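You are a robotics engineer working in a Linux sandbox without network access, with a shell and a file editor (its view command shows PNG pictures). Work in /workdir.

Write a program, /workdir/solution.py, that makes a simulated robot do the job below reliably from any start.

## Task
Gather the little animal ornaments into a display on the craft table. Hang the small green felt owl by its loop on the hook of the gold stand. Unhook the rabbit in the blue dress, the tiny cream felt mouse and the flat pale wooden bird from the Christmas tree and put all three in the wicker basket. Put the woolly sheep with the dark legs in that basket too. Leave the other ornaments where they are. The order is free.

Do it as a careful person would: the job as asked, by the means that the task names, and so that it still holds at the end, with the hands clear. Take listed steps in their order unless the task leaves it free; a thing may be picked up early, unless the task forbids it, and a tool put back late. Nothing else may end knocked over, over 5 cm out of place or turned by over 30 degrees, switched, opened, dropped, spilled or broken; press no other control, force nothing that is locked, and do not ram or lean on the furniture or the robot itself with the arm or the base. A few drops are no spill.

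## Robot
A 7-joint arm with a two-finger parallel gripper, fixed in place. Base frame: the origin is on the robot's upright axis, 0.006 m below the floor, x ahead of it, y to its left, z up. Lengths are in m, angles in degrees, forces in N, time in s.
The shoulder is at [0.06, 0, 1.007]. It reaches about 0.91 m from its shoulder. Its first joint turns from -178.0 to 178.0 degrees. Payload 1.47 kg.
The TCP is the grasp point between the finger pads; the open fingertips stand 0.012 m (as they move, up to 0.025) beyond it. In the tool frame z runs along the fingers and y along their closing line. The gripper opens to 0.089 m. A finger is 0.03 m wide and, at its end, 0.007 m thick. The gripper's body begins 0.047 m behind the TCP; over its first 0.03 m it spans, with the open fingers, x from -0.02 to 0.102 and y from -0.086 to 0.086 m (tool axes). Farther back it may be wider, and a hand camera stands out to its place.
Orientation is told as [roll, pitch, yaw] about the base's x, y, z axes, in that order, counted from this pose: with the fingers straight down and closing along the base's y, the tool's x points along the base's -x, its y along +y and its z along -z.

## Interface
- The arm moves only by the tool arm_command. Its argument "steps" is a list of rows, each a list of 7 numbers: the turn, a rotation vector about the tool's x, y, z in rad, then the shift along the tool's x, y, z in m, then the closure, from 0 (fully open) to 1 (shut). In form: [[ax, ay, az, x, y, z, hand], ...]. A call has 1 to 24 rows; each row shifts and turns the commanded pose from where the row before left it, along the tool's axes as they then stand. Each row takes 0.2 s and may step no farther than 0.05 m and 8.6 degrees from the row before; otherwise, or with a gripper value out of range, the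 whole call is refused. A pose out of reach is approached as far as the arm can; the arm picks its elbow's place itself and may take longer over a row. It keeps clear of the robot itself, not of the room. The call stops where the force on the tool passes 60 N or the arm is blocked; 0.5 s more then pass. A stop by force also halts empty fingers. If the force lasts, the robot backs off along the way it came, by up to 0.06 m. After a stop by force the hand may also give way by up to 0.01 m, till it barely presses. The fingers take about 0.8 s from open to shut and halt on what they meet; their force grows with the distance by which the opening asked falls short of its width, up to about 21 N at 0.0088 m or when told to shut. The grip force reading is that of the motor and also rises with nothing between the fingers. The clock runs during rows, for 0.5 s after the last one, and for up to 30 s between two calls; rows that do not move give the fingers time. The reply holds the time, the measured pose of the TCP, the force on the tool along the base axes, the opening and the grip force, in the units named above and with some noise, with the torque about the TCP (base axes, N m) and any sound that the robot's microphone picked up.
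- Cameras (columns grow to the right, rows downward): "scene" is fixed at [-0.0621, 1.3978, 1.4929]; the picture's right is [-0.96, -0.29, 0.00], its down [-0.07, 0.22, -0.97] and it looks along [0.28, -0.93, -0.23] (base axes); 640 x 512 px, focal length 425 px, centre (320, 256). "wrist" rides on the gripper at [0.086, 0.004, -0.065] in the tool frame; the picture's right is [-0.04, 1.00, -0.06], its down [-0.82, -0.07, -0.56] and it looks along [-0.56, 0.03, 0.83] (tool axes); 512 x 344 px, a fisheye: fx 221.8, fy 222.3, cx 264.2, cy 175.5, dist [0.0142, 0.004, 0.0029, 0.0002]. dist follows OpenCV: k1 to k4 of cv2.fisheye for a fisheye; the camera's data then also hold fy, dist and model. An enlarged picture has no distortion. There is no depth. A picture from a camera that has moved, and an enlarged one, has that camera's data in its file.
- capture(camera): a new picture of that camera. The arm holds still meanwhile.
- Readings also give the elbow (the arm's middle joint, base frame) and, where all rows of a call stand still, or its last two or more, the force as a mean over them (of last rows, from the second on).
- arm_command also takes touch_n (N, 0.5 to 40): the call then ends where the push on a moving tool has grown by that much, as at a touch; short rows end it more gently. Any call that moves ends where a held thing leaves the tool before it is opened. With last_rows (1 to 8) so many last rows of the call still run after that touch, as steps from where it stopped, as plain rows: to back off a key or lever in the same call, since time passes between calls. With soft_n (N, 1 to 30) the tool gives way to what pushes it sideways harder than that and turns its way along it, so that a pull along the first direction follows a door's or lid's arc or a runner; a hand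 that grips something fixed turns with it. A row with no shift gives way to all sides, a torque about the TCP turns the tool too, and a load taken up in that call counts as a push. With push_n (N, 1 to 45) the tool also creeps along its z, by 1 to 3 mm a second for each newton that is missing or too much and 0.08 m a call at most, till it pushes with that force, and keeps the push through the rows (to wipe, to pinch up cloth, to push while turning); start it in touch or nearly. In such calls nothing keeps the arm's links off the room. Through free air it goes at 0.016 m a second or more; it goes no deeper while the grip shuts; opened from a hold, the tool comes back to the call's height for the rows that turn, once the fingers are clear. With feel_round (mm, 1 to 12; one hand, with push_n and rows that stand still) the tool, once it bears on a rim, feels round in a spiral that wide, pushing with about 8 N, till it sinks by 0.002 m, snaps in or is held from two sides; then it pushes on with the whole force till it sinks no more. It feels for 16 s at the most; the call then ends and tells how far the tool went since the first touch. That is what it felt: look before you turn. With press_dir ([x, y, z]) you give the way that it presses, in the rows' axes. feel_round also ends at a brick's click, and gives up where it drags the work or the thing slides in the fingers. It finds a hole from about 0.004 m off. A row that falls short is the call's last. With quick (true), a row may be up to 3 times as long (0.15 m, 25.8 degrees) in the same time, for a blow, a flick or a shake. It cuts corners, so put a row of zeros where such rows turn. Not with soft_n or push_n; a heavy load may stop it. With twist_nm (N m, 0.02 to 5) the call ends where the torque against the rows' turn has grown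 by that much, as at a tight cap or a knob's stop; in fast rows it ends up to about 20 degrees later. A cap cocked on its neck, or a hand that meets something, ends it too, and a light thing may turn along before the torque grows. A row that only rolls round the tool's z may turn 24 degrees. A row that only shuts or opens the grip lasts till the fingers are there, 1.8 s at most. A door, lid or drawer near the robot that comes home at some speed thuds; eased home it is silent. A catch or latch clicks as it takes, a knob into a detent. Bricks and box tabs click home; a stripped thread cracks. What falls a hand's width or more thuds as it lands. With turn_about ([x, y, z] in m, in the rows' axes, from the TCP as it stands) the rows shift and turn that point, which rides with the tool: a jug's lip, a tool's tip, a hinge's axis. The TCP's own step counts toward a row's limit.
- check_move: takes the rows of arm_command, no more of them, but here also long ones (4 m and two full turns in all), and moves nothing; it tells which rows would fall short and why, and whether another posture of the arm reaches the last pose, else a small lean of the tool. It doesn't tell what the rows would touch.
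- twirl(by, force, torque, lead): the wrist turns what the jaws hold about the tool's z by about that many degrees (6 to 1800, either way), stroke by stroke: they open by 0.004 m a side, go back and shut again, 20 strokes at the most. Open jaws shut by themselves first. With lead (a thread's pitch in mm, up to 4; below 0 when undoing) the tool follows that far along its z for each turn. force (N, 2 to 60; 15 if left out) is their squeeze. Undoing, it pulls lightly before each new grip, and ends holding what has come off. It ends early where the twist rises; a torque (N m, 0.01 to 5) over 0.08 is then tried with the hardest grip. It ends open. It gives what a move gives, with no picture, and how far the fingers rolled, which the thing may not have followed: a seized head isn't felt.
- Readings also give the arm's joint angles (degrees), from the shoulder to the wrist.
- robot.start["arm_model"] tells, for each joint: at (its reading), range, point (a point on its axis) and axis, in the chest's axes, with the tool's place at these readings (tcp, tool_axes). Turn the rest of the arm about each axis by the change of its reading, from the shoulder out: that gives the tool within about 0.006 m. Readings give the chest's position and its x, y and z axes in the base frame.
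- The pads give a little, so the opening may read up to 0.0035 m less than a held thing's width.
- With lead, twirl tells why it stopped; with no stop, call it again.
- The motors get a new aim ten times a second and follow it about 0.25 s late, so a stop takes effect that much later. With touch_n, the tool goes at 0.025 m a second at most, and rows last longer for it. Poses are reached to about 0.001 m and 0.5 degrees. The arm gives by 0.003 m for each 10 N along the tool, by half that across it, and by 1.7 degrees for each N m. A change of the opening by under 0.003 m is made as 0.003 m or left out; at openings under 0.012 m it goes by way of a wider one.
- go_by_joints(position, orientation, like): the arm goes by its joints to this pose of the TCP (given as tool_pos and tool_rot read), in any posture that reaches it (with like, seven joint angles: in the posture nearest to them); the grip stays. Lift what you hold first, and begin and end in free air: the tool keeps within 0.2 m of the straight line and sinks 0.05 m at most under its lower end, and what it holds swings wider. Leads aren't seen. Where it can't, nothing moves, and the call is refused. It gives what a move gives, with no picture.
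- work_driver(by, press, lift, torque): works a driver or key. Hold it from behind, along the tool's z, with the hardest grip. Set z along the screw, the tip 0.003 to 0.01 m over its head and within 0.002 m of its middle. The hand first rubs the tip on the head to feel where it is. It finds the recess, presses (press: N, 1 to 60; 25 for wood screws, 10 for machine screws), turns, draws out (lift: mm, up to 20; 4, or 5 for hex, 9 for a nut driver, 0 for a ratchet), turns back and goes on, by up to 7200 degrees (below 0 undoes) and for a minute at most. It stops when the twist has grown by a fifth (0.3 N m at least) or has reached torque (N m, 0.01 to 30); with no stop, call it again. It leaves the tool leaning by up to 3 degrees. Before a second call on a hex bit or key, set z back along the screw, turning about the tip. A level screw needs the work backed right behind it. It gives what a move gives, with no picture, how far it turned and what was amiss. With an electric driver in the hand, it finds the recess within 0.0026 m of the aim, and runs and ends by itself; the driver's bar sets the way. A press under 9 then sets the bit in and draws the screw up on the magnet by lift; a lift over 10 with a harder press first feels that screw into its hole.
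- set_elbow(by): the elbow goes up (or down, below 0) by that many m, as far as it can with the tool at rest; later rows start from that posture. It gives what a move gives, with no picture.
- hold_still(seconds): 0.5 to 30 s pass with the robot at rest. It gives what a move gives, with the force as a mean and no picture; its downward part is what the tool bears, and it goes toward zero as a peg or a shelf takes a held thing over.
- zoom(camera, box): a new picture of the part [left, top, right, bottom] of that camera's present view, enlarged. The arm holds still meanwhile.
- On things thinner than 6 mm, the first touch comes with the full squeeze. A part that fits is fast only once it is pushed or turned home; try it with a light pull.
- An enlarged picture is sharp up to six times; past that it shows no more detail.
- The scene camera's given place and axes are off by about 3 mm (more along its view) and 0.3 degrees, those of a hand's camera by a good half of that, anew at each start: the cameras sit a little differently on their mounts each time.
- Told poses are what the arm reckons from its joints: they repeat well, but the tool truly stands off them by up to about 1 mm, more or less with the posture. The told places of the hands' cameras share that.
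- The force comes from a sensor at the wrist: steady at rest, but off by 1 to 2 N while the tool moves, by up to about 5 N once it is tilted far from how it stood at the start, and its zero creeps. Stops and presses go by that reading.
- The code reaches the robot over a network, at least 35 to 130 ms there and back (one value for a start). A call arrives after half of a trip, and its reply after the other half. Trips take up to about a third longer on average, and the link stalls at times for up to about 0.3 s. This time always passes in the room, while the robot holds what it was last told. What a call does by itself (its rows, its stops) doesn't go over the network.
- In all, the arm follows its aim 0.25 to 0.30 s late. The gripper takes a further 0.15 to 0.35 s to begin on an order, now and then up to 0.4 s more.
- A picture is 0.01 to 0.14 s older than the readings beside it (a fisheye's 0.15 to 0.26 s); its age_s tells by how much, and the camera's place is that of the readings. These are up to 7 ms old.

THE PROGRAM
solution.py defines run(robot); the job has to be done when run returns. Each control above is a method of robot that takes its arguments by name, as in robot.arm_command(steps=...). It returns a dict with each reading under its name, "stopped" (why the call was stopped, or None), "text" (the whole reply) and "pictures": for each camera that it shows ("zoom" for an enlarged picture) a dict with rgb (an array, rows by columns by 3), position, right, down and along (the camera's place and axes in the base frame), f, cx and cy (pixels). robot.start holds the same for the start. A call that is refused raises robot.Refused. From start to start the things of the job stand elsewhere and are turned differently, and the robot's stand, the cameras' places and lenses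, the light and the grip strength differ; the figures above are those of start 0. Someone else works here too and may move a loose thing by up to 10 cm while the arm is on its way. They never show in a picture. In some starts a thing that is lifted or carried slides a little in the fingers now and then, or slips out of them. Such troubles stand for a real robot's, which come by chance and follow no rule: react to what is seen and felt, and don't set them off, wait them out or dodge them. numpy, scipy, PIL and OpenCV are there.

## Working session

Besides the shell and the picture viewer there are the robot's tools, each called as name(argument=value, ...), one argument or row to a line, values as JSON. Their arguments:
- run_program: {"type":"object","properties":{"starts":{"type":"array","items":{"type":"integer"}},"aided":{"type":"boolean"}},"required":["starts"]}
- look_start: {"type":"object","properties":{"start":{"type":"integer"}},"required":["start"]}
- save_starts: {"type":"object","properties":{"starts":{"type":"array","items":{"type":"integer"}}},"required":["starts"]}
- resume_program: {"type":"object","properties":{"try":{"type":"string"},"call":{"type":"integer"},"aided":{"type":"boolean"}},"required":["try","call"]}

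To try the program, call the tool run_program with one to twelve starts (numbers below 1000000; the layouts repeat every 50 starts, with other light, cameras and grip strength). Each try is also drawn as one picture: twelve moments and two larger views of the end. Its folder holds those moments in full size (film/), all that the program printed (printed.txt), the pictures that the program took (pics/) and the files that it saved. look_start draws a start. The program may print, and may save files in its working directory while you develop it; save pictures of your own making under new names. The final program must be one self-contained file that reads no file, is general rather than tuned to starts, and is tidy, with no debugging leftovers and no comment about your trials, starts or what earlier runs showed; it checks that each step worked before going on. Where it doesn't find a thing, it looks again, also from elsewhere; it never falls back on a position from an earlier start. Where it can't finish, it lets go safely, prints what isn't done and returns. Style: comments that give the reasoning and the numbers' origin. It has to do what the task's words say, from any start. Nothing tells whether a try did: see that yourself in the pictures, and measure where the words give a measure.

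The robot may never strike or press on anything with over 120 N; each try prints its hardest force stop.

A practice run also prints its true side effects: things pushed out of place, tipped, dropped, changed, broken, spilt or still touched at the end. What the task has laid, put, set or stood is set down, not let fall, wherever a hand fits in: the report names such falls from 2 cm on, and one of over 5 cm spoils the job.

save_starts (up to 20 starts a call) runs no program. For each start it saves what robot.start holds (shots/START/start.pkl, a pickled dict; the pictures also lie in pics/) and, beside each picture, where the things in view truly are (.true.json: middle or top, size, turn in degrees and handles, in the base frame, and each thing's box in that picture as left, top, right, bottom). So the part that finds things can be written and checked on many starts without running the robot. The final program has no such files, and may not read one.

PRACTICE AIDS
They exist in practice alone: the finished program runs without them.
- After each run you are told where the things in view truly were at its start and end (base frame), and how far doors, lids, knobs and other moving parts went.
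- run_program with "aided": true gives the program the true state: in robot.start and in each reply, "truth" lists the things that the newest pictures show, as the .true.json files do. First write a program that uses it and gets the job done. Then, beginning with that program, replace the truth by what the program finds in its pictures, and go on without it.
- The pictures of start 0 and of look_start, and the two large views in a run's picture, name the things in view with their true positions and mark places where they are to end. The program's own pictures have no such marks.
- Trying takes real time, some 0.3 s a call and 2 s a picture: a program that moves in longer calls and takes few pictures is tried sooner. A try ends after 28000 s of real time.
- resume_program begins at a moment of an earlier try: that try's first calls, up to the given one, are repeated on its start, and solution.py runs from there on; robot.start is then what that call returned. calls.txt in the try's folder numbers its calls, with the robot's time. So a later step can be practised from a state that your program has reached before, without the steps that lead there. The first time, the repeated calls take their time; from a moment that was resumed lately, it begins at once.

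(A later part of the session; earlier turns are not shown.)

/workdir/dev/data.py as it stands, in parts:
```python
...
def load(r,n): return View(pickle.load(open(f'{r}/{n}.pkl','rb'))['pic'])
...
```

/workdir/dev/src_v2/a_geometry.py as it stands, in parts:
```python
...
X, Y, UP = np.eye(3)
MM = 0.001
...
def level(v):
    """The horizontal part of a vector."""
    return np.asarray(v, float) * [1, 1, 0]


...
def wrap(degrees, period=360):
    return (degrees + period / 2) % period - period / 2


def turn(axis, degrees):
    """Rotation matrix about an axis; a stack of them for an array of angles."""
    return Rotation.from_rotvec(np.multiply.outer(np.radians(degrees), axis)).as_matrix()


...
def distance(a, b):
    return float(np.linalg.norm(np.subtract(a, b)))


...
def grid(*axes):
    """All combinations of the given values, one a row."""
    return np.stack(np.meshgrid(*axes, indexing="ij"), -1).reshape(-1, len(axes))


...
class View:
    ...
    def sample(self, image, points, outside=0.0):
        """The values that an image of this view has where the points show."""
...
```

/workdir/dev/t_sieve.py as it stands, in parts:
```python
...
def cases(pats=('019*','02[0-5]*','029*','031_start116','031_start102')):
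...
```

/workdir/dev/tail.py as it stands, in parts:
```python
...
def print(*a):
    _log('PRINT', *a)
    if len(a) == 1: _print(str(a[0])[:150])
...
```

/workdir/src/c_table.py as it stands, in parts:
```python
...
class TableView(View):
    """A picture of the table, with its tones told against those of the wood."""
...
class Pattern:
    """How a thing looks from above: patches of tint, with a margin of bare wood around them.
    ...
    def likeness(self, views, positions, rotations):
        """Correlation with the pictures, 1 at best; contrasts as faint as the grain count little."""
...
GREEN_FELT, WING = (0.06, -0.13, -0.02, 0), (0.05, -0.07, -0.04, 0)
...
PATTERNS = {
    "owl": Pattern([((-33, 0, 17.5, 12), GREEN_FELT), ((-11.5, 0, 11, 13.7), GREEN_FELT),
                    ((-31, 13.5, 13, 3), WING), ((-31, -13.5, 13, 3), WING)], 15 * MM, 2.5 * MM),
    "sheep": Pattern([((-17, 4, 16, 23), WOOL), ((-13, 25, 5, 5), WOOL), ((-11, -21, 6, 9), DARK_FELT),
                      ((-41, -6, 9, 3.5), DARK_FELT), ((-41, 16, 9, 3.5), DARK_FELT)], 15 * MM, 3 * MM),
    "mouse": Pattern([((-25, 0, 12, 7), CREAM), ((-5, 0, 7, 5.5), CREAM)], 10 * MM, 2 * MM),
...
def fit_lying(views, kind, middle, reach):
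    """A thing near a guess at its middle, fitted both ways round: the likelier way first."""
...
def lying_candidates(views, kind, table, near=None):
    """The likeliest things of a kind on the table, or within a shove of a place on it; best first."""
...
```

View /workdir/pics/m.png

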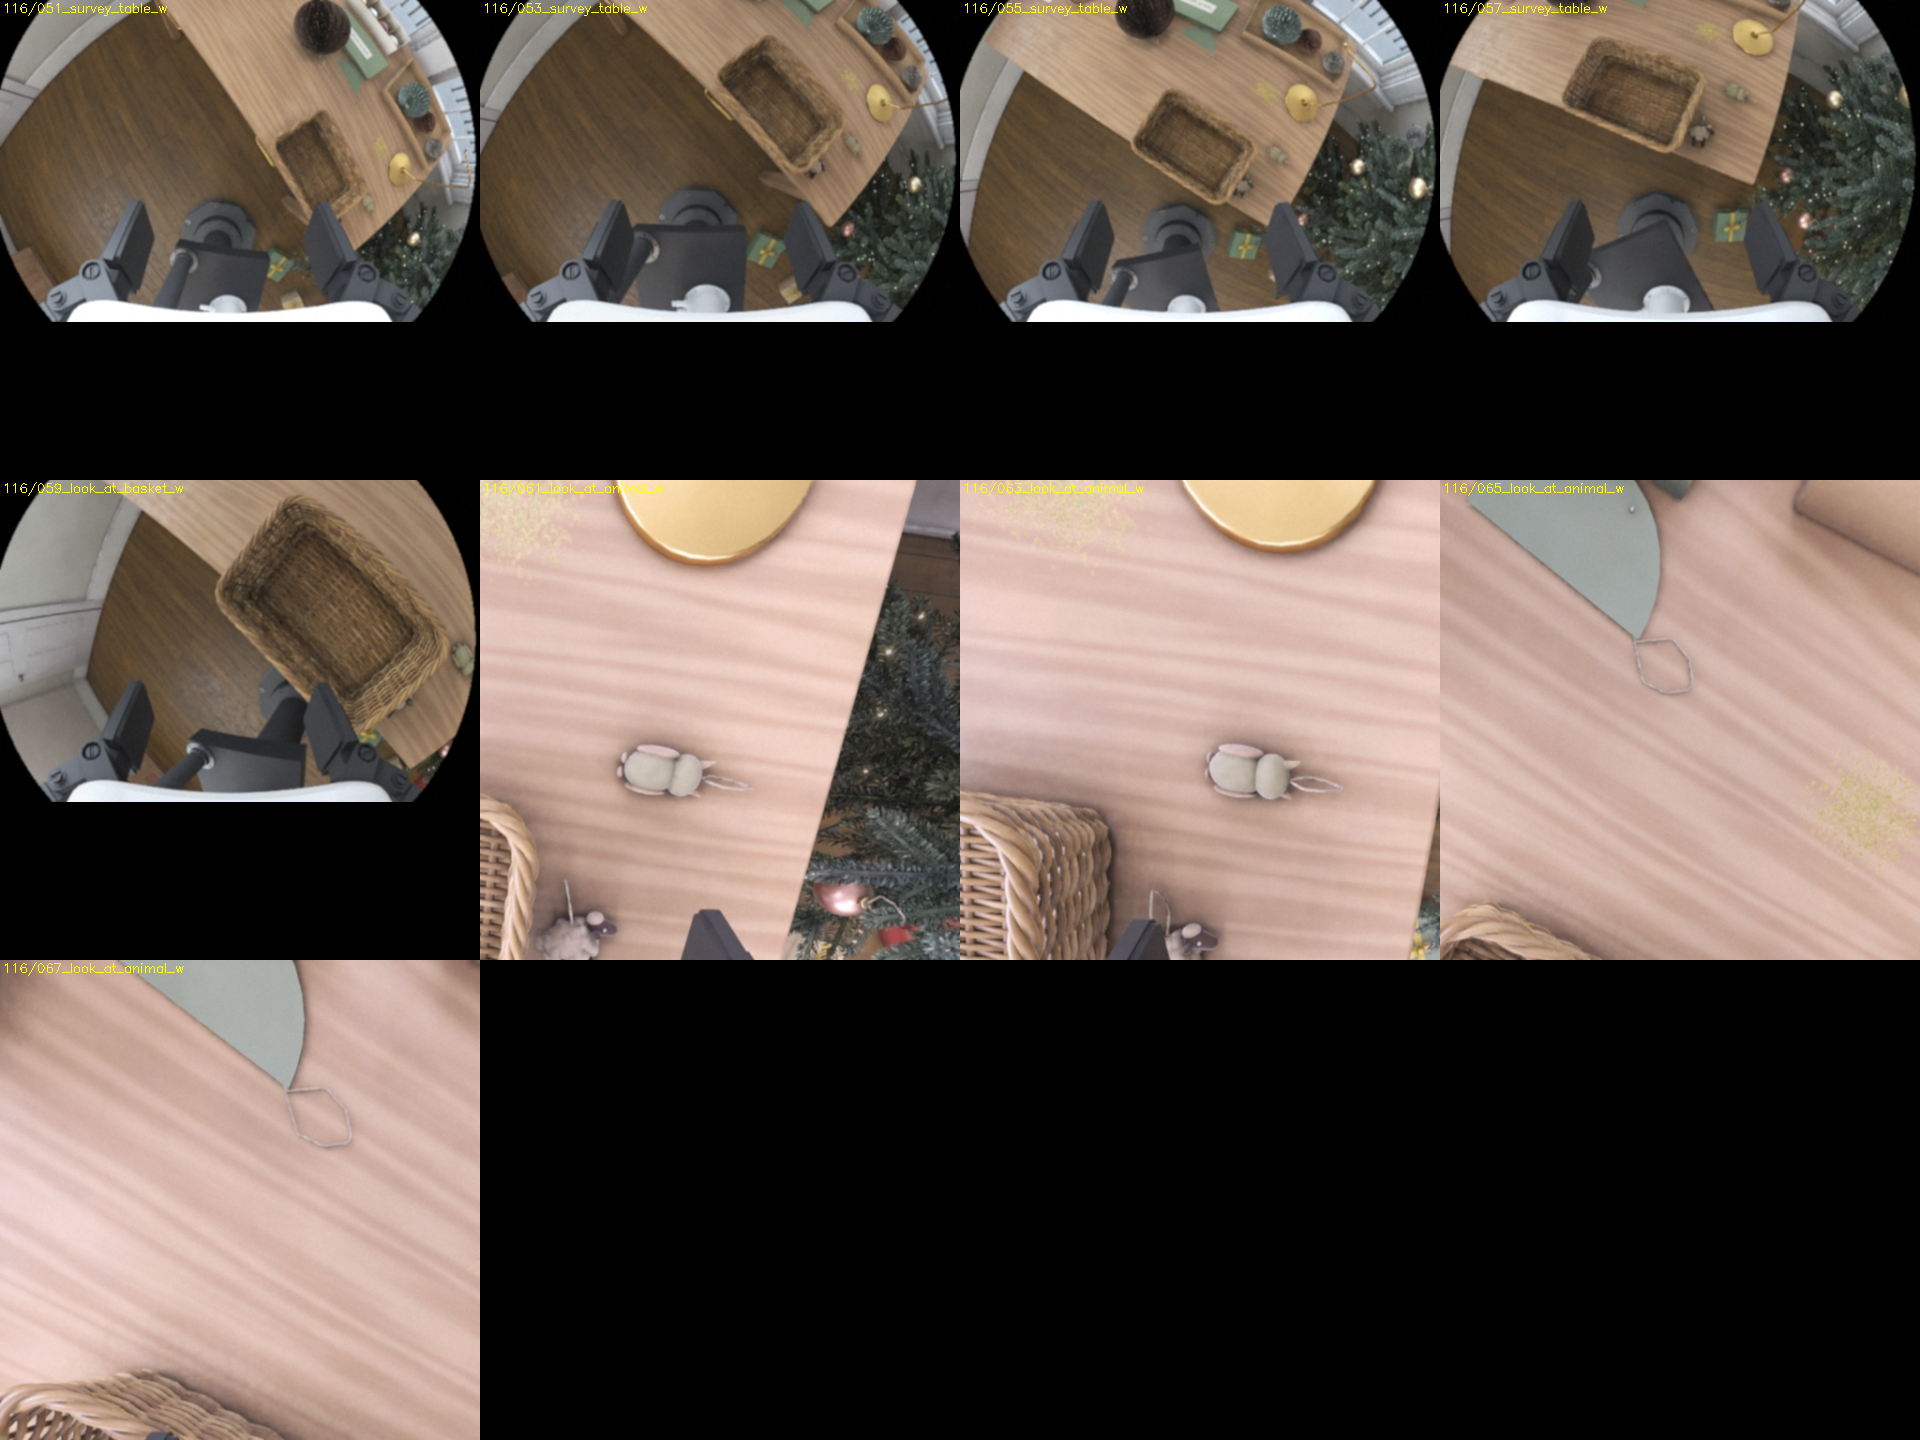

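```bash
cd /workdir/dev; cat data.py; cat > t_paper.py <<'E'
from t_sieve import *
import collections
PATTERNS['paper']=Pattern([((24,0,24,38),GREEN_FELT),((13,0,13,52),GREEN_FELT)],2*MM,5*MM)
for name,pics,table,P in cases():
    if name.endswith('/0') and not name.startswith(('025','029')): continue
    V=[TableView(p) for p in pics]
    C=lying_candidates(V,'paper',table)
    t=np.mean([v.sample(v.tint,C[0].middle[None])[0] for v in V[:1]],0)
    print(name,[round(c.likeness,2) for c in C[:3]],C[0].middle.round(3),t.round(2),{k:round(fit_lying(V,'paper',p,0.012)[0].likeness,2) for k,p in P.items() if k!='basket'})
E
time python3 t_paper.py
```

```text
import glob,pickle,sys,time
for f in sorted(glob.glob('/workdir/src/*.py')): exec(compile(open(f).read(),f,'exec'))
from PIL import Image
np.set_printoptions(precision=2,suppress=True,linewidth=200)
RUNS=sorted(glob.glob('/workdir/runs/008_start*'))+[f'/workdir/runs/007_start{s}' for s in (3,5,19)]
def load(r,n): return View(pickle.load(open(f'{r}/{n}.pkl','rb'))['pic'])
def truth(r):
    T=pickle.load(open(f'{r}/bird2.pkl','rb'))['truth'];rb=T['felt rabbit ornament']
    return T,np.array(rb['centre']),turn(UP,rb['yaw']+90)
def tile(ims,cols,name='m'):
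    ims=[np.clip(i if i.ndim==3 else np.dstack([i]*3),0,255).astype(np.uint8) for i in ims]
    h=max(i.shape[0] for i in ims);w=max(i.shape[1] for i in ims)
    W=np.zeros((h*((len(ims)+cols-1)//cols),w*cols,3),np.uint8)
    for k,i in enumerate(ims): W[k//cols*h:k//cols*h+i.shape[0],k%cols*w:k%cols*w+i.shape[1]]=i
    Image.fromarray(W).save(f'/workdir/pics/{name}.png')
/019_start60/1 [0.7, 0.58, 0.55] [0.14 0.71 0.79] [-0.11  0.03  0.05  0.01] {}
/019_start60/2 [0.56, 0.45, 0.45] [0.56 0.77 0.76] [0. 0. 0. 0.] {}
/021_start55/1 [0.66, 0.65, 0.56] [0.7  0.35 0.77] [ 0.   -0.21 -0.08 -0.05] {'owl': 0.48, 'sheep': 0.44}
/021_start55/2 [0.66, 0.66, 0.61] [0.7  0.35 0.77] [ 0.   -0.22 -0.07 -0.06] {'owl': 0.34, 'sheep': 0.43}
/021_start55/3 [0.65, 0.65, 0.6] [0.7  0.39 0.77] [-0.01 -0.21 -0.09 -0.05] {'owl': 0.43, 'sheep': 0.43}
/021_start58/1 [0.65, 0.64, 0.61] [0.79 0.39 0.76] [ 0.   -0.25 -0.03 -0.06] {'owl': 0.48, 'sheep': 0.45}
/021_start58/2 [0.64, 0.64, 0.57] [0.77 0.43 0.75] [-0.01 -0.26 -0.01 -0.05] {'owl': 0.53, 'sheep': 0.48}
/021_start58/3 [0.65, 0.64, 0.57] [0.79 0.43 0.76] [-0.   -0.26 -0.02 -0.05] {'owl': 0.32, 'sheep': 0.46}
/021_start62/1 [0.64, 0.64, 0.59] [0.46 0.78 0.77] [ 0.01 -0.26 -0.11 -0.07] {'owl': 0.45, 'sheep': 0.53}
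/021_start62/2 [0.65, 0.65, 0.63] [0.46 0.78 0.76] [ 0.01 -0.28 -0.1  -0.05] {'owl': 0.55, 'sheep': 0.54}
/021_start62/3 [0.65, 0.64, 0.56] [0.46 0.79 0.76] [ 0.01 -0.27 -0.11 -0.06] {'owl': 0.55, 'sheep': 0.52}
/021_start65/1 [0.67, 0.67, 0.65] [0.26 0.71 0.76] [ 0.02 -0.2  -0.09 -0.06] {'owl': 0.48, 'sheep': 0.47}
/021_start65/2 [0.68, 0.67, 0.58] [0.26 0.71 0.76] [ 0.02 -0.23 -0.06 -0.05] {'owl': 0.52, 'sheep': 0.49}
/021_start65/3 [0.68, 0.67, 0.61] [0.26 0.72 0.75] [ 0.02 -0.23 -0.07 -0.07] {'owl': 0.53, 'sheep': 0.49}
025_start100/0 [0.64, 0.63, 0.56] [0.18 0.8  0.77] [-0.01 -0.19 -0.12 -0.08] {'owl': 0.45, 'sheep': 0.43}
025_start100/1 [0.63, 0.61, 0.55] [0.18 0.8  0.77] [-0.01 -0.22 -0.11 -0.05] {'owl': 0.45}
025_start101/0 [0.65, 0.63, 0.57] [0.35 0.77 0.77] [ 0.01 -0.24 -0.13 -0.06] {'owl': 0.45, 'sheep': 0.43}
025_start101/1 [0.66, 0.65, 0.63] [0.43 0.85 0.76] [ 0.01 -0.25 -0.14  0.09] {'owl': 0.51}
025_start104/0 [0.67, 0.66, 0.58] [0.73 0.36 0.77] [-0.   -0.27 -0.11 -0.06] {'owl': 0.53, 'sheep': 0.48}
025_start106/0 [0.65, 0.64, 0.59] [0.35 0.74 0.77] [ 0.01 -0.21 -0.15 -0.06] {'owl': 0.51, 'sheep': 0.52}
025_start109/0 [0.65, 0.63, 0.54] [0.37 0.71 0.76] [ 0.01 -0.22 -0.07 -0.06] {'owl': 0.48, 'sheep': 0.47}
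025_start111/0 [0.66, 0.64, 0.57] [0.32 0.73 0.77] [ 0.   -0.24 -0.09 -0.07] {'owl': 0.5, 'sheep': 0.47}
025_start111/1 [0.65, 0.64, 0.56] [0.31 0.73 0.77] [-0.   -0.24 -0.09 -0.09] {'owl': 0.52}
025_start111/2 [0.65, 0.64, 0.64] [0.32 0.73 0.77] [-0.   -0.25 -0.09 -0.08] {'owl': 0.52}
025_start111/3 [0.66, 0.64, 0.57] [0.31 0.73 0.77] [-0.   -0.25 -0.09 -0.1 ] {'owl': 0.51}
025_start113/0 [0.67, 0.66, 0.58] [0.65 0.36 0.78] [ 0.03 -0.26 -0.07 -0.1 ] {'owl': 0.52, 'sheep': 0.53}
025_start117/0 [0.65, 0.64, 0.58] [0.71 0.38 0.77] [-0.03 -0.26 -0.06 -0.05] {'owl': 0.49, 'sheep': 0.51}
025_start117/1 [0.65, 0.64, 0.61] [0.72 0.39 0.76] [-0.01 -0.27 -0.05 -0.05] {'owl': 0.47}
025_start117/2 [0.66, 0.65, 0.6] [0.71 0.38 0.77] [-0.02 -0.24 -0.04 -0.04] {'owl': 0.46}
025_start117/3 [0.65, 0.65, 0.61] [0.74 0.35 0.77] [-0.01 -0.26 -0.04 -0.05] {'owl': 0.51}
025_start118/0 [0.63, 0.62, 0.58] [0.27 0.66 0.77] [-0.01 -0.23 -0.06 -0.08] {'owl': 0.49, 'sheep': 0.46}
025_start118/1 [0.63, 0.63, 0.56] [0.26 0.66 0.75] [-0.   -0.23 -0.07 -0.09] {'owl': 0.47}
025_start118/2 [0.64, 0.63, 0.58] [0.27 0.65 0.77] [-0.01 -0.23 -0.05 -0.09] {'owl': 0.45}
025_start118/3 [0.73, 0.64, 0.62] [0.48 0.39 0.77] [ 0.01  0.01  0.   -0.  ] {'rabbit': 0.74, 'owl': 0.74}
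025_start119/0 [0.65, 0.65, 0.55] [0.21 0.73 0.77] [-0.   -0.23 -0.05 -0.04] {'owl': 0.46, 'sheep': 0.43}
025_start119/1 [0.66, 0.64, 0.57] [0.24 0.71 0.77] [ 0.01 -0.24 -0.07 -0.04] {'owl': 0.47}
025_start119/2 [0.66, 0.64, 0.55] [0.24 0.71 0.77] [ 0.01 -0.25 -0.05 -0.05] {'owl': 0.51}
025_start119/3 [0.65, 0.64, 0.63] [0.24 0.71 0.77] [ 0.01 -0.24 -0.06 -0.04] {'owl': 0.44}
029_start107/0 [0.66, 0.66, 0.55] [0.17 0.72 0.77] [-0.   -0.23 -0.07 -0.08] {'owl': 0.46, 'sheep': 0.44}
029_start107/1 [0.67, 0.66, 0.65] [0.29 0.56 0.77] [ 0.05 -0.23 -0.29  0.04] {'mouse': 0.2, 'rabbit': 0.68, 'bird': 0.18, 'owl': 0.47, 'sheep': 0.47}
029_start111/0 [0.66, 0.64, 0.55] [0.32 0.73 0.77] [-0.   -0.26 -0.08 -0.1 ] {'owl': 0.52, 'sheep': 0.49}
029_start111/1 [0.66, 0.66, 0.66] [0.28 0.6  0.78] [ 0.04 -0.21 -0.28  0.05] {'mouse': 0.29, 'rabbit': 0.66, 'bird': 0.31, 'owl': 0.54, 'sheep': 0.49}
029_start116/0 [0.61, 0.61, 0.59] [0.32 0.87 0.74] [-0.04 -0.28 -0.06 -0.03] {'owl': 0.5, 'sheep': 0.48}
029_start116/1 [0.59, 0.56, 0.54] [0.35 0.82 0.76] [-0.04 -0.28 -0.06 -0.05] {'mouse': 0.3, 'rabbit': 0.51, 'bird': 0.56, 'owl': 0.56, 'sheep': 0.48}
029_start118/0 [0.63, 0.62, 0.58] [0.26 0.66 0.76] [-0.01 -0.23 -0.06 -0.08] {'owl': 0.48, 'sheep': 0.46}
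029_start118/1 [0.63, 0.63, 0.51] [0.26 0.66 0.76] [-0.02 -0.24 -0.06 -0.09] {'mouse': 0.28, 'rabbit': 0.38, 'owl': 0.49, 'sheep': 0.45}
029_start120/0 [0.67, 0.66, 0.56] [0.32 0.77 0.76] [ 0.   -0.25 -0.08 -0.09] {'owl': 0.49, 'sheep': 0.41}
029_start120/1 [0.76, 0.67, 0.66] [0.51 0.39 0.76] [ 0.05 -0.23 -0.31  0.01] {'mouse': 0.35, 'rabbit': 0.76, 'bird': 0.53, 'owl': 0.53, 'sheep': 0.4}
029_start122/0 [0.66, 0.63, 0.58] [0.23 0.69 0.77] [-0.01 -0.27 -0.03 -0.06] {'owl': 0.5, 'sheep': 0.47}
029_start122/1 [0.73, 0.65, 0.53] [0.04 0.65 0.76] [ 0.03 -0.22 -0.22 -0.  ] {'mouse': 0.23, 'rabbit': 0.73, 'bird': 0.42, 'owl': 0.53, 'sheep': 0.46}
031_start116/1 [0.59, 0.58, 0.58] [0.58 0.81 0.76] [-0.04 -0.31 -0.19  0.1 ] {'sheep': 0.42}
031_start116/2 [0.61, 0.6, 0.57] [0.32 0.85 0.76] [-0.05 -0.28 -0.06 -0.04] {'sheep': 0.43}
031_start116/3 [0.61, 0.61, 0.54] [0.32 0.86 0.75] [-0.04 -0.27 -0.06 -0.03] {'sheep': 0.46}
031_start102/1 [0.66, 0.66, 0.58] [0.23 0.68 0.77] [-0.01 -0.24 -0.02 -0.07] {'owl': 0.45}
031_start102/2 [0.66, 0.66, 0.61] [0.23 0.68 0.77] [-0.   -0.23 -0.02 -0.07] {'owl': 0.45}
031_start102/3 [0.66, 0.66, 0.58] [0.24 0.72 0.78] [ 0.   -0.23 -0.02 -0.06] {'owl': 0.45}
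real	1m35.511s
user	1m32.744s
sys	0m3.911s
```

```bash
cd /workdir/dev; cp -r ../src src_v3; cat > t_area.py <<'E'
from t_sieve import *
import collections
def overflow(self, views, middle):
    steps = 2.5 * MM * np.arange(-40, 41)
    points = (middle + grid(steps, steps, [0])).reshape(81, 81, 3)
    A=[]
    for view in views:
        t=view.sample(view.tint, points)
        hue = (t @ (self.hue*[0,1,1,0]))*(t[...,0]>-0.17)
        _, labels = cv2.connectedComponents(np.uint8(hue > 0.6 * max(hue[38:43,38:43].mean(),0.5*self.hue@self.hue)))
        A.append((labels == labels[40, 40]).sum() * 2.5**2 * (labels[40,40]>0))
    return np.array(A).astype(int)
out=[]
for name,pics,table,P in cases():
    if name.endswith('/0') and not name.startswith(('025','029')): continue
    V=[TableView(p) for p in pics]
    for kind in P:
        if kind=='basket': continue
        for c in lying_candidates(V,kind,table):
            if c.likeness<0.4: continue
            who=[k for k,p in P.items() if k!='basket' and distance(level(p),level(c.middle))<(0.06 if k=='rabbit' else 0.035)]
            riv={k:round(fit_lying(V,k,c.middle,0.12*PATTERNS[k].length)[0].likeness,2) for k in P if k not in('basket',kind)} if who else {}
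            out.append((name,kind,who,round(c.likeness,2),overflow(PATTERNS[kind],V,c.middle),c.middle,riv))
pickle.dump(out,open('/tmp/area.pkl','wb'))
E
time python3 t_area.py; python3 - <<'E'
import pickle,numpy as np
O=pickle.load(open('/tmp/area.pkl','rb'))
for kind in ('sheep','owl','mouse','bird','rabbit'):
    T=[o for o in O if o[1]==kind and kind in o[2]];F=[o for o in O if o[1]==kind and not o[2]]
    print(kind,len(T),'true lik',np.percentile([o[3] for o in T],[0,10,50]),'area med',np.percentile([np.median(o[4]) for o in T],[0,10,50,90,100]))
    print('  false',len(F),sorted([(o[3],int(np.median(o[4]))) for o in F])[::-1][:60])
    print('  small false',sorted([(o[3],int(np.median(o[4])),o[0],o[5].round(2).tolist()) for o in F if np.median(o[4])<2600])[::-1][:6])
E
```

```text
sheep 37 true lik [0.53 0.65 0.72] area med [ 1306.   1385.   1521.5  7382.8 15115.5]
  false 80 [(0.53, 7552), (0.53, 3743), (0.52, 7837), (0.52, 7103), (0.52, 5859), (0.51, 10918), (0.51, 7849), (0.51, 6071), (0.51, 5296), (0.51, 5096), (0.5, 9624), (0.5, 7868), (0.5, 7378), (0.5, 6956), (0.5, 6746), (0.5, 6434), (0.5, 6174), (0.5, 5521), (0.5, 3287), (0.48, 5471), (0.48, 5440), (0.47, 13418), (0.47, 12862), (0.46, 5799), (0.46, 5324), (0.46, 1356), (0.45, 6065), (0.45, 5746), (0.45, 5684), (0.44, 14946), (0.44, 5975), (0.44, 5952), (0.44, 5937), (0.44, 5921), (0.44, 5881), (0.44, 5852), (0.44, 5840), (0.44, 5793), (0.44, 1390), (0.43, 15221), (0.43, 13830), (0.43, 5993), (0.43, 5959), (0.43, 5937), (0.43, 5880), (0.43, 5859), (0.43, 5831), (0.43, 5831), (0.43, 5809), (0.43, 5787), (0.43, 5674), (0.43, 5671), (0.43, 5650), (0.43, 5627), (0.43, 5615), (0.43, 5587), (0.43, 5512), (0.43, 5434), (0.42, 15468), (0.42, 14468)]
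  small false [(0.46, 1356, '031_start116/2', [0.45, 0.44, 0.76]), (0.44, 1390, '031_start116/1', [0.45, 0.43, 0.76]), (0.42, 1334, '031_start116/3', [0.45, 0.44, 0.77])]
owl 51 true lik [0.46 0.62 0.69] area med [  243.5  1043.5  1162.   1259.  19203. ]
  false 186 [(0.62, 6065), (0.62, 6050), (0.62, 6000), (0.62, 5956), (0.62, 5800), (0.62, 5784), (0.62, 5777), (0.62, 5768), (0.62, 5753), (0.62, 5746), (0.62, 5503), (0.61, 5912), (0.61, 5881), (0.61, 5846), (0.61, 5793), (0.61, 5777), (0.61, 5731), (0.61, 5665), (0.61, 5556), (0.61, 5368), (0.6, 5890), (0.6, 5887), (0.6, 5881), (0.6, 5840), (0.6, 5837), (0.6, 5830), (0.6, 5828), (0.6, 5790), (0.6, 5784), (0.6, 5743), (0.6, 5737), (0.6, 5727), (0.6, 5724), (0.6, 5721), (0.6, 5712), (0.6, 5709), (0.6, 5709), (0.6, 5699), (0.6, 5671), (0.6, 5668), (0.6, 5653), (0.6, 5599), (0.6, 5593), (0.6, 5590), (0.6, 5559), (0.6, 5515), (0.6, 5430), (0.6, 5412), (0.6, 5409), (0.6, 5393), (0.59, 5962), (0.59, 5887), (0.59, 5818), (0.59, 5809), (0.59, 5793), (0.59, 5765), (0.59, 5759), (0.59, 5690), (0.59, 5687), (0.59, 5684)]
  small false [(0.52, 843, '025_start118/1', [0.25, 0.84, 0.77]), (0.47, 643, '025_start111/1', [0.32, 0.26, 0.78]), (0.46, 2453, '031_start102/3', [0.28, 0.14, 0.77]), (0.41, 1068, '/021_start65/3', [0.43, 0.51, 0.77]), (0.4, 0, '/021_start65/2', [0.37, 0.47, 0.77]), (0.4, 0, '/021_start65/1', [0.42, 0.34, 0.76])]
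mouse 6 true lik [0.6   0.615 0.655] area med [346.5  362.   487.25 513.75 528.  ]
  false 3 [(0.44, 6146), (0.43, 5840), (0.43, 5702)]
  small false []
bird 5 true lik [0.5   0.532 0.66 ] area med [609.  636.4 893.5 980.5 990.5]
  false 2 [(0.49, 5959), (0.43, 3927)]
  small false []
rabbit 7 true lik [0.54 0.6  0.81] area med [ 521.5  772.9 1762.5 2439.5 2499.5]
  false 28 [(0.66, 8874), (0.65, 14428), (0.63, 7418), (0.62, 9287), (0.62, 7781), (0.61, 5971), (0.6, 7481), (0.58, 6002), (0.57, 5959), (0.57, 5868), (0.57, 5750), (0.56, 9015), (0.56, 6506), (0.55, 5984), (0.55, 5627), (0.55, 5587), (0.54, 5621), (0.54, 5571), (0.52, 3581), (0.51, 7781), (0.51, 7071), (0.51, 5606), (0.5, 5109), (0.48, 17696), (0.48, 16024), (0.48, 13781), (0.48, 11143), (0.48, 10949)]
  small false []
real	3m54.074s
user	3m49.307s
sys	0m6.:00s
```

```bash
cd /workdir/dev; python3 - <<'E'
import pickle,numpy as np
O=pickle.load(open('/tmp/area.pkl','rb'))
for o in O:
    if o[1] in o[2] and (np.median(o[4])>2600 or o[3]<0.6): print(o[0],o[1],o[2],o[3],o[4],o[6])
print()
for kind in ('sheep','owl','rabbit'):
    F=[o for o in O if o[1]==kind and not o[2]]
    print(kind,sorted([(int(min([a for a in o[4] if a>300]+[99999])),o[3]) for o in F])[:25])
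print()
for o in O:
    if o[2] and o[1] not in o[2] and o[3]>0.5 and o[0].startswith(('029','031')): print(o[0],o[1],'on',o[2],o[3],o[6])
E
```

```text
/021_start55/1 sheep ['sheep'] 0.72 [ 1262 28862 12700  1418] {'owl': 0.63}
/021_start55/2 owl ['owl'] 0.55 [   0 1000 1412 1087] {'sheep': 0.47}
/021_start55/2 sheep ['sheep'] 0.72 [ 1393 19600  8643  1481] {'owl': 0.65}
/021_start58/3 owl ['owl'] 0.48 [  0 487   0 618] {'sheep': 0.33}
/021_start65/1 sheep ['sheep'] 0.75 [ 1350 25181  9837  1462] {'owl': 0.7}
025_start104/0 sheep ['sheep'] 0.72 [16256 16037  1525  1481] {'owl': 0.69}
025_start113/0 sheep ['sheep'] 0.68 [13850 14981  1887  1531] {'owl': 0.65}
025_start117/2 owl ['owl'] 0.46 [14506 18181 24362 20225] {}
025_start117/3 owl ['owl'] 0.67 [ 1175 31100 22818  1068] {}
025_start118/2 owl ['owl'] 0.61 [22000  1112 13943 33681] {}
025_start118/3 owl ['rabbit', 'owl'] 0.57 [   0 2875 2837 2793] {'rabbit': 0.83}
029_start107/1 bird ['bird'] 0.5 [ 500  768  587 2643] {'mouse': 0.6, 'rabbit': 0.41, 'owl': 0.34, 'sheep': 0.29}
029_start107/1 sheep ['sheep'] 0.7 [21793 16656  1568  1625] {'mouse': 0.42, 'rabbit': 0.62, 'bird': 0.51, 'owl': 0.64}
029_start111/1 bird ['bird'] 0.58 [662 662 556   0] {'mouse': 0.59, 'rabbit': 0.48, 'owl': 0.42, 'sheep': 0.35}
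029_start111/1 sheep ['sheep'] 0.75 [26225 11281  1525  1462] {'mouse': 0.48, 'rabbit': 0.67, 'bird': 0.56, 'owl': 0.7}
029_start118/1 rabbit ['rabbit'] 0.54 [   0    0 1487 1043] {'mouse': 0.57, 'owl': 0.54, 'sheep': 0.4}
029_start118/1 sheep ['sheep'] 0.72 [23756 10912  1343  1393] {'mouse': 0.42, 'rabbit': 0.61, 'owl': 0.65}
029_start120/1 sheep ['sheep'] 0.71 [28412  8943  1368  1443] {'mouse': 0.5, 'rabbit': 0.63, 'bird': 0.54, 'owl': 0.59}
029_start122/1 sheep ['sheep'] 0.63 [28325 15806 14425  1487] {'mouse': 0.37, 'rabbit': 0.5, 'bird': 0.48, 'owl': 0.62}
031_start116/1 sheep ['sheep'] 0.53 [16981   987  1081  1843] {}

sheep [(656, 0.5), (831, 0.47), (1025, 0.51), (1256, 0.5), (1275, 0.42), (1300, 0.46), (1318, 0.44), (1350, 0.51), (1387, 0.46), (1681, 0.51), (2056, 0.4), (2131, 0.48), (2187, 0.51), (2543, 0.52), (3418, 0.5), (5037, 0.43), (5193, 0.48), (5206, 0.42), (5306, 0.43), (5331, 0.5), (5343, 0.51), (5350, 0.43), (5356, 0.5), (5393, 0.45), (5431, 0.41)]
owl [(518, 0.53), (581, 0.57), (631, 0.57), (656, 0.56), (762, 0.41), (850, 0.5), (981, 0.53), (1118, 0.46), (1131, 0.55), (1137, 0.4), (1187, 0.4), (1187, 0.49), (1218, 0.56), (1225, 0.4), (1243, 0.5), (1287, 0.47), (1393, 0.61), (1412, 0.56), (1537, 0.57), (1687, 0.52), (1737, 0.57), (1756, 0.46), (1787, 0.52), (1812, 0.54), (1837, 0.55)]
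rabbit [(2025, 0.52), (2106, 0.56), (4487, 0.66), (4493, 0.63), (4700, 0.6), (5093, 0.54), (5156, 0.61), (5475, 0.55), (5493, 0.55), (5518, 0.54), (5556, 0.51), (5587, 0.55), (5737, 0.57), (5737, 0.57), (5793, 0.57), (5812, 0.48), (5837, 0.58), (6612, 0.48), (7156, 0.62), (7281, 0.62), (7350, 0.48), (7656, 0.48), (8931, 0.48), (10218, 0.5), (13012, 0.56)]

029_start107/0 owl on ['sheep'] 0.64 {'sheep': 0.74}
029_start107/0 sheep on ['owl'] 0.52 {'owl': 0.68}
029_start107/1 mouse on ['bird'] 0.6 {'rabbit': 0.41, 'bird': 0.51, 'owl': 0.34, 'sheep': 0.29}
029_start107/1 rabbit on ['sheep'] 0.62 {'mouse': 0.36, 'bird': 0.5, 'owl': 0.63, 'sheep': 0.7}
029_start107/1 bird on ['rabbit'] 0.59 {'mouse': 0.58, 'rabbit': 0.8, 'owl': 0.62, 'sheep': 0.52}
029_start107/1 bird on ['mouse'] 0.57 {'mouse': 0.67, 'rabbit': 0.34, 'owl': 0.4, 'sheep': 0.34}
029_start107/1 bird on ['rabbit'] 0.55 {'mouse': 0.51, 'rabbit': 0.81, 'owl': 0.62, 'sheep': 0.49}
029_start107/1 bird on ['sheep'] 0.52 {'mouse': 0.44, 'rabbit': 0.63, 'owl': 0.64, 'sheep': 0.71}
029_start107/1 owl on ['rabbit'] 0.64 {'mouse': 0.56, 'rabbit': 0.81, 'bird': 0.59, 'sheep': 0.52}
029_start107/1 owl on ['sheep'] 0.64 {'mouse': 0.45, 'rabbit': 0.63, 'bird': 0.52, 'sheep': 0.71}
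029_start107/1 sheep on ['owl'] 0.52 {'mouse': 0.41, 'rabbit': 0.61, 'bird': 0.43, 'owl': 0.68}
029_start107/1 sheep on ['rabbit'] 0.52 {'mouse': 0.53, 'rabbit': 0.81, 'bird': 0.62, 'owl': 0.64}
029_start111/0 owl on ['sheep'] 0.7 {'sheep': 0.76}
029_start111/0 sheep on ['owl'] 0.57 {'owl': 0.77}
029_start111/1 mouse on ['bird'] 0.59 {'rabbit': 0.48, 'bird': 0.58, 'owl': 0.42, 'sheep': 0.35}
029_start111/1 rabbit on ['sheep'] 0.66 {'mouse': 0.5, 'bird': 0.56, 'owl': 0.7, 'sheep': 0.75}
029_start111/1 rabbit on ['owl'] 0.62 {'mouse': 0.44, 'bird': 0.48, 'owl': 0.76, 'sheep': 0.56}
029_start111/1 bird on ['mouse'] 0.61 {'mouse': 0.71, 'rabbit': 0.51, 'owl': 0.49, 'sheep': 0.4}
029_start111/1 bird on ['rabbit'] 0.56 {'mouse': 0.53, 'rabbit': 0.81, 'owl': 0.61, 'sheep': 0.52}
029_start111/1 bird on ['sheep'] 0.56 {'mouse': 0.5, 'rabbit': 0.67, 'owl': 0.7, 'sheep': 0.75}
029_start111/1 bird on ['rabbit'] 0.56 {'mouse': 0.51, 'rabbit': 0.79, 'owl': 0.65, 'sheep': 0.5}
029_start111/1 owl on ['sheep'] 0.7 {'mouse': 0.5, 'rabbit': 0.67, 'bird': 0.56, 'sheep': 0.75}
029_start111/1 owl on ['rabbit'] 0.61 {'mouse': 0.53, 'rabbit': 0.81, 'bird': 0.57, 'sheep': 0.52}
029_start111/1 sheep on ['owl'] 0.56 {'mouse': 0.44, 'rabbit': 0.62, 'bird': 0.48, 'owl': 0.76}
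029_start111/1 sheep on ['rabbit'] 0.52 {'mouse': 0.54, 'rabbit': 0.81, 'bird': 0.58, 'owl': 0.65}
029_start116/0 owl on ['sheep'] 0.61 {'sheep': 0.69}
029_start116/1 mouse on ['rabbit'] 0.58 {'rabbit': 0.64, 'bird': 0.55, 'owl': 0.54, 'sheep': 0.4}
029_start116/1 mouse on ['rabbit'] 0.57 {'rabbit': 0.63, 'bird': 0.6, 'owl': 0.54, 'sheep': 0.41}
029_start116/1 rabbit on ['sheep'] 0.64 {'mouse': 0.41, 'bird': 0.47, 'owl': 0.6, 'sheep': 0.67}
029_start116/1 bird on ['rabbit'] 0.6 {'mouse': 0.57, 'rabbit': 0.62, 'owl': 0.54, 'sheep': 0.41}
029_start116/1 bird on ['mouse'] 0.57 {'mouse': 0.62, 'rabbit': 0.51, 'owl': 0.48, 'sheep': 0.39}
029_start116/1 bird on ['rabbit'] 0.55 {'mouse': 0.58, 'rabbit': 0.64, 'owl': 0.55, 'sheep': 0.41}
029_start116/1 owl on ['bird'] 0.6 {'mouse': 0.49, 'rabbit': 0.53, 'bird': 0.68, 'sheep': 0.54}
029_start116/1 owl on ['sheep'] 0.6 {'mouse': 0.42, 'rabbit': 0.64, 'bird': 0.51, 'sheep': 0.67}
029_start116/1 owl on ['rabbit'] 0.54 {'mouse': 0.57, 'rabbit': 0.63, 'bird': 0.6, 'sheep': 0.41}
029_start116/1 sheep on ['bird'] 0.54 {'mouse': 0.49, 'rabbit': 0.53, 'bird': 0.68, 'owl': 0.6}
029_start118/0 owl on ['sheep'] 0.65 {'sheep': 0.73}
029_start118/1 mouse on ['rabbit'] 0.56 {'rabbit': 0.55, 'owl': 0.53, 'sheep': 0.4}
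029_start118/1 mouse on ['rabbit'] 0.52 {'rabbit': 0.47, 'owl': 0.54, 'sheep': 0.46}
029_start118/1 rabbit on ['sheep'] 0.61 {'mouse': 0.41, 'owl': 0.65, 'sheep': 0.72}
029_start118/1 owl on ['sheep'] 0.65 {'mouse': 0.43, 'rabbit': 0.61, 'sheep': 0.72}
029_start118/1 owl on ['rabbit'] 0.53 {'mouse': 0.56, 'rabbit': 0.54, 'sheep': 0.4}
029_start120/0 owl on ['sheep'] 0.6 {'sheep': 0.72}
029_start120/0 sheep on ['owl'] 0.56 {'owl': 0.69}
029_start120/1 mouse on ['bird'] 0.57 {'rabbit': 0.56, 'bird': 0.73, 'owl': 0.63, 'sheep': 0.58}
029_start120/1 rabbit on ['sheep'] 0.62 {'mouse': 0.5, 'bird': 0.52, 'owl': 0.59, 'sheep': 0.7}
029_start120/1 bird on ['rabbit'] 0.62 {'mouse': 0.59, 'rabbit': 0.86, 'owl': 0.65, 'sheep': 0.49}
029_start120/1 bird on ['mouse'] 0.57 {'mouse': 0.72, 'rabbit': 0.46, 'owl': 0.37, 'sheep': 0.33}
029_start120/1 bird on ['rabbit'] 0.57 {'mouse': 0.5, 'rabbit': 0.86, 'owl': 0.59, 'sheep': 0.46}
029_start120/1 bird on ['sheep'] 0.54 {'mouse': 0.51, 'rabbit': 0.63, 'owl': 0.59, 'sheep': 0.7}
029_start120/1 owl on ['rabbit'] 0.65 {'mouse': 0.59, 'rabbit': 0.86, 'bird': 0.61, 'sheep': 0.49}
029_start120/1 owl on ['bird'] 0.63 {'mouse': 0.56, 'rabbit': 0.56, 'bird': 0.77, 'sheep': 0.59}
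029_start120/1 owl on ['rabbit'] 0.6 {'mouse': 0.54, 'rabbit': 0.87, 'bird': 0.59, 'sheep': 0.47}
029_start120/1 owl on ['sheep'] 0.59 {'mouse': 0.51, 'rabbit': 0.63, 'bird': 0.56, 'sheep': 0.71}
029_start120/1 sheep on ['bird'] 0.58 {'mouse': 0.58, 'rabbit': 0.56, 'bird': 0.77, 'owl': 0.63}
029_start120/1 sheep on ['bird', 'owl'] 0.53 {'mouse': 0.43, 'rabbit': 0.56, 'bird': 0.48, 'owl': 0.69}
029_start122/0 owl on ['sheep'] 0.69 {'sheep': 0.71}
029_start122/0 sheep on ['owl'] 0.51 {'owl': 0.73}
029_start122/1 mouse on ['rabbit'] 0.52 {'rabbit': 0.86, 'bird': 0.63, 'owl': 0.61, 'sheep': 0.47}
029_start122/1 rabbit on ['bird'] 0.55 {'mouse': 0.46, 'bird': 0.66, 'owl': 0.65, 'sheep': 0.58}
029_start122/1 bird on ['rabbit'] 0.63 {'mouse': 0.52, 'rabbit': 0.86, 'owl': 0.62, 'sheep': 0.47}
029_start122/1 bird on ['mouse'] 0.55 {'mouse': 0.64, 'rabbit': 0.36, 'owl': 0.46, 'sheep': 0.35}
029_start122/1 bird on ['rabbit'] 0.55 {'mouse': 0.47, 'rabbit': 0.85, 'owl': 0.61, 'sheep': 0.45}
029_start122/1 owl on ['bird'] 0.65 {'mouse': 0.47, 'rabbit': 0.57, 'bird': 0.66, 'sheep': 0.58}
029_start122/1 owl on ['rabbit'] 0.61 {'mouse': 0.47, 'rabbit': 0.86, 'bird': 0.55, 'sheep': 0.45}
029_start122/1 owl on ['rabbit'] 0.61 {'mouse': 0.54, 'rabbit': 0.86, 'bird': 0.63, 'sheep': 0.47}
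029_start122/1 owl on ['sheep'] 0.6 {'mouse': 0.43, 'rabbit': 0.5, 'bird': 0.48, 'sheep': 0.63}
029_start122/1 sheep on ['bird'] 0.57 {'mouse': 0.46, 'rabbit': 0.56, 'bird': 0.66, 'owl': 0.65}
```

```bash
cd /workdir/dev; cat > t_area2.py <<'E'
from t_sieve import *
def feats(self,views,c):
    out=[]
    R=turn(UP,c.yaw)
    Rs=[R,R@turn(X,180)]
    R=min(Rs,key=lambda R:distance(c.middle-R@self.middle,c.origin))
    pts=c.origin+self.points@R.T
    for v in views:
        l=self.likeness([v],c.origin[None],R[None])[0]
        t=v.sample(v.tint,pts)
        d=self.points-self.middle
        inner=self.inside;margin=~inner
        h=t@(self.hue*[0,1,1,0])/(self.hue@self.hue)
        ang=np.degrees(np.arctan2(d[:,1],d[:,0]))
        sec=np.array([h[margin&(abs(wrap(ang-a))<25)].mean() for a in range(0,360,20)])
        base=np.percentile(sec,40)
        out.append((l,(sec.max()-base)/max(h[inner].mean()-base,.05),*np.median(t[inner],0)))
    out=np.array(out);return out[np.argsort(-out[:,0])[:2]]
for k,P in PATTERNS.items():
    raw=P.tints; P.inside=(raw@P.hue)>np.percentile(raw@P.hue,20)+0.25*(P.hue@P.hue)
out=[]
for name,pics,table,P in cases():
    if name.endswith('/0') and not name.startswith(('025','029')): continue
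    V=[TableView(p) for p in pics]
    for kind in P:
        if kind in('basket','mouse','bird'): continue
        for c in lying_candidates(V,kind,table):
            if c.likeness<0.45: continue
            who=[k for k,p in P.items() if k!='basket' and distance(level(p),level(c.middle))<(0.06 if k=='rabbit' else 0.035)]
            out.append((name,kind,who,round(c.likeness,2),feats(PATTERNS[kind],V,c),c.middle[2]-table))
pickle.dump(out,open('/tmp/area2.pkl','wb'))
for kind in ('sheep','owl','rabbit'):
    for lab,S in (('true',[o for o in out if o[1]==kind and kind in o[2]]),('false',[o for o in out if o[1]==kind and not o[2]])):
        print(kind,lab,len(S))
        F=np.array([[o[4][:,1].min(),*o[4].mean(0)[1:],o[5]*10] for o in S])
        for n,f in zip(('spillmin','spill','bright','red','yellow','coarse','z'),F.T): print('   ',n,np.percentile(f,[0,5,20,50,80,95,100]))
E
time python3 t_area2.py
```

```text
sheep true 37
    spillmin [0.18 0.22 0.29 0.36 0.41 0.57 0.68]
    spill [0.26 0.3  0.34 0.39 0.44 0.68 1.24]
    bright [-0.06 -0.06 -0.02  0.01  0.02  0.04  0.04]
    red [-0.12 -0.12 -0.1  -0.08 -0.07 -0.06 -0.06]
    yellow [-0.14 -0.12 -0.11 -0.1  -0.07 -0.04 -0.04]
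    coarse [0.08 0.09 0.09 0.1  0.1  0.1  0.11]
    z [0.01 0.06 0.1  0.16 0.2  0.24 0.25]
sheep false 27
    spillmin [0.25 0.45 1.02 1.21 1.3  1.35 1.4 ]
    spill [0.75 0.77 1.11 1.24 1.34 1.39 1.43]
    bright [-0.06 -0.05 -0.04 -0.03 -0.02  0.01  0.01]
    red [-0.28 -0.26 -0.22 -0.11 -0.1  -0.09 -0.08]
    yellow [-0.17 -0.17 -0.15 -0.13 -0.11 -0.09 -0.  ]
    coarse [-0.04 -0.02  0.02  0.09  0.1   0.1   0.1 ]
    z [0.05 0.07 0.11 0.16 0.2  0.24 0.26]
owl true 51
    spillmin [0.14 0.16 0.21 0.3  0.39 0.68 1.53]
    spill [0.18 0.24 0.29 0.37 0.43 0.8  1.6 ]
    bright [-0.06 -0.05 -0.03 -0.    0.01  0.02  0.02]
    red [-0.19 -0.14 -0.13 -0.11 -0.1  -0.09 -0.04]
    yellow [-0.23 -0.08 -0.05 -0.03 -0.01  0.01  0.01]
    coarse [0.03 0.04 0.04 0.05 0.06 0.07 0.08]
    z [0.04 0.1  0.16 0.21 0.24 0.28 0.3 ]
owl false 180
    spillmin [0.27 0.89 1.24 1.31 1.36 1.43 1.62]
    spill [0.75 1.11 1.28 1.34 1.4  1.46 1.74]
    bright [-0.15 -0.07 -0.04 -0.01  0.    0.02  0.07]
    red [-0.26 -0.24 -0.23 -0.22 -0.2  -0.1  -0.08]
    yellow [-0.23 -0.15 -0.11 -0.07 -0.04 -0.02 -0.01]
    coarse [-0.06 -0.06 -0.04 -0.02  0.09  0.11  0.12]
    z [-0.02  0.03  0.07  0.11  0.16  0.21  0.3 ]
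rabbit true 7
    spillmin [0.06 0.08 0.13 0.21 0.21 0.3  0.34]
    spill [0.13 0.13 0.16 0.3  0.45 0.51 0.53]
    bright [-0.05 -0.04 -0.02  0.    0.02  0.03  0.03]
    red [-0.2  -0.2  -0.2  -0.17 -0.1  -0.05 -0.04]
    yellow [-0.28 -0.27 -0.24 -0.22 -0.12 -0.06 -0.04]
    coarse [0.03 0.04 0.06 0.07 0.07 0.07 0.08]
    z [0.17 0.17 0.19 0.22 0.26 0.29 0.3 ]
rabbit false 28
    spillmin [0.2  0.92 1.24 1.3  1.39 1.56 1.68]
    spill [0.78 1.16 1.26 1.35 1.43 1.6  1.77]
    bright [-0.12 -0.08 -0.04 -0.01 -0.    0.01  0.03]
    red [-0.29 -0.26 -0.24 -0.23 -0.15 -0.1  -0.1 ]
    yellow [-0.2  -0.19 -0.13 -0.08 -0.05 -0.04 -0.04]
    coarse [-0.07 -0.06 -0.05  0.03  0.07  0.09  0.1 ]
    z [0.07 0.09 0.12 0.16 0.21 0.23 0.25]
real	2m20.909s
user	2m17.300s
sys	0m5.382s
```

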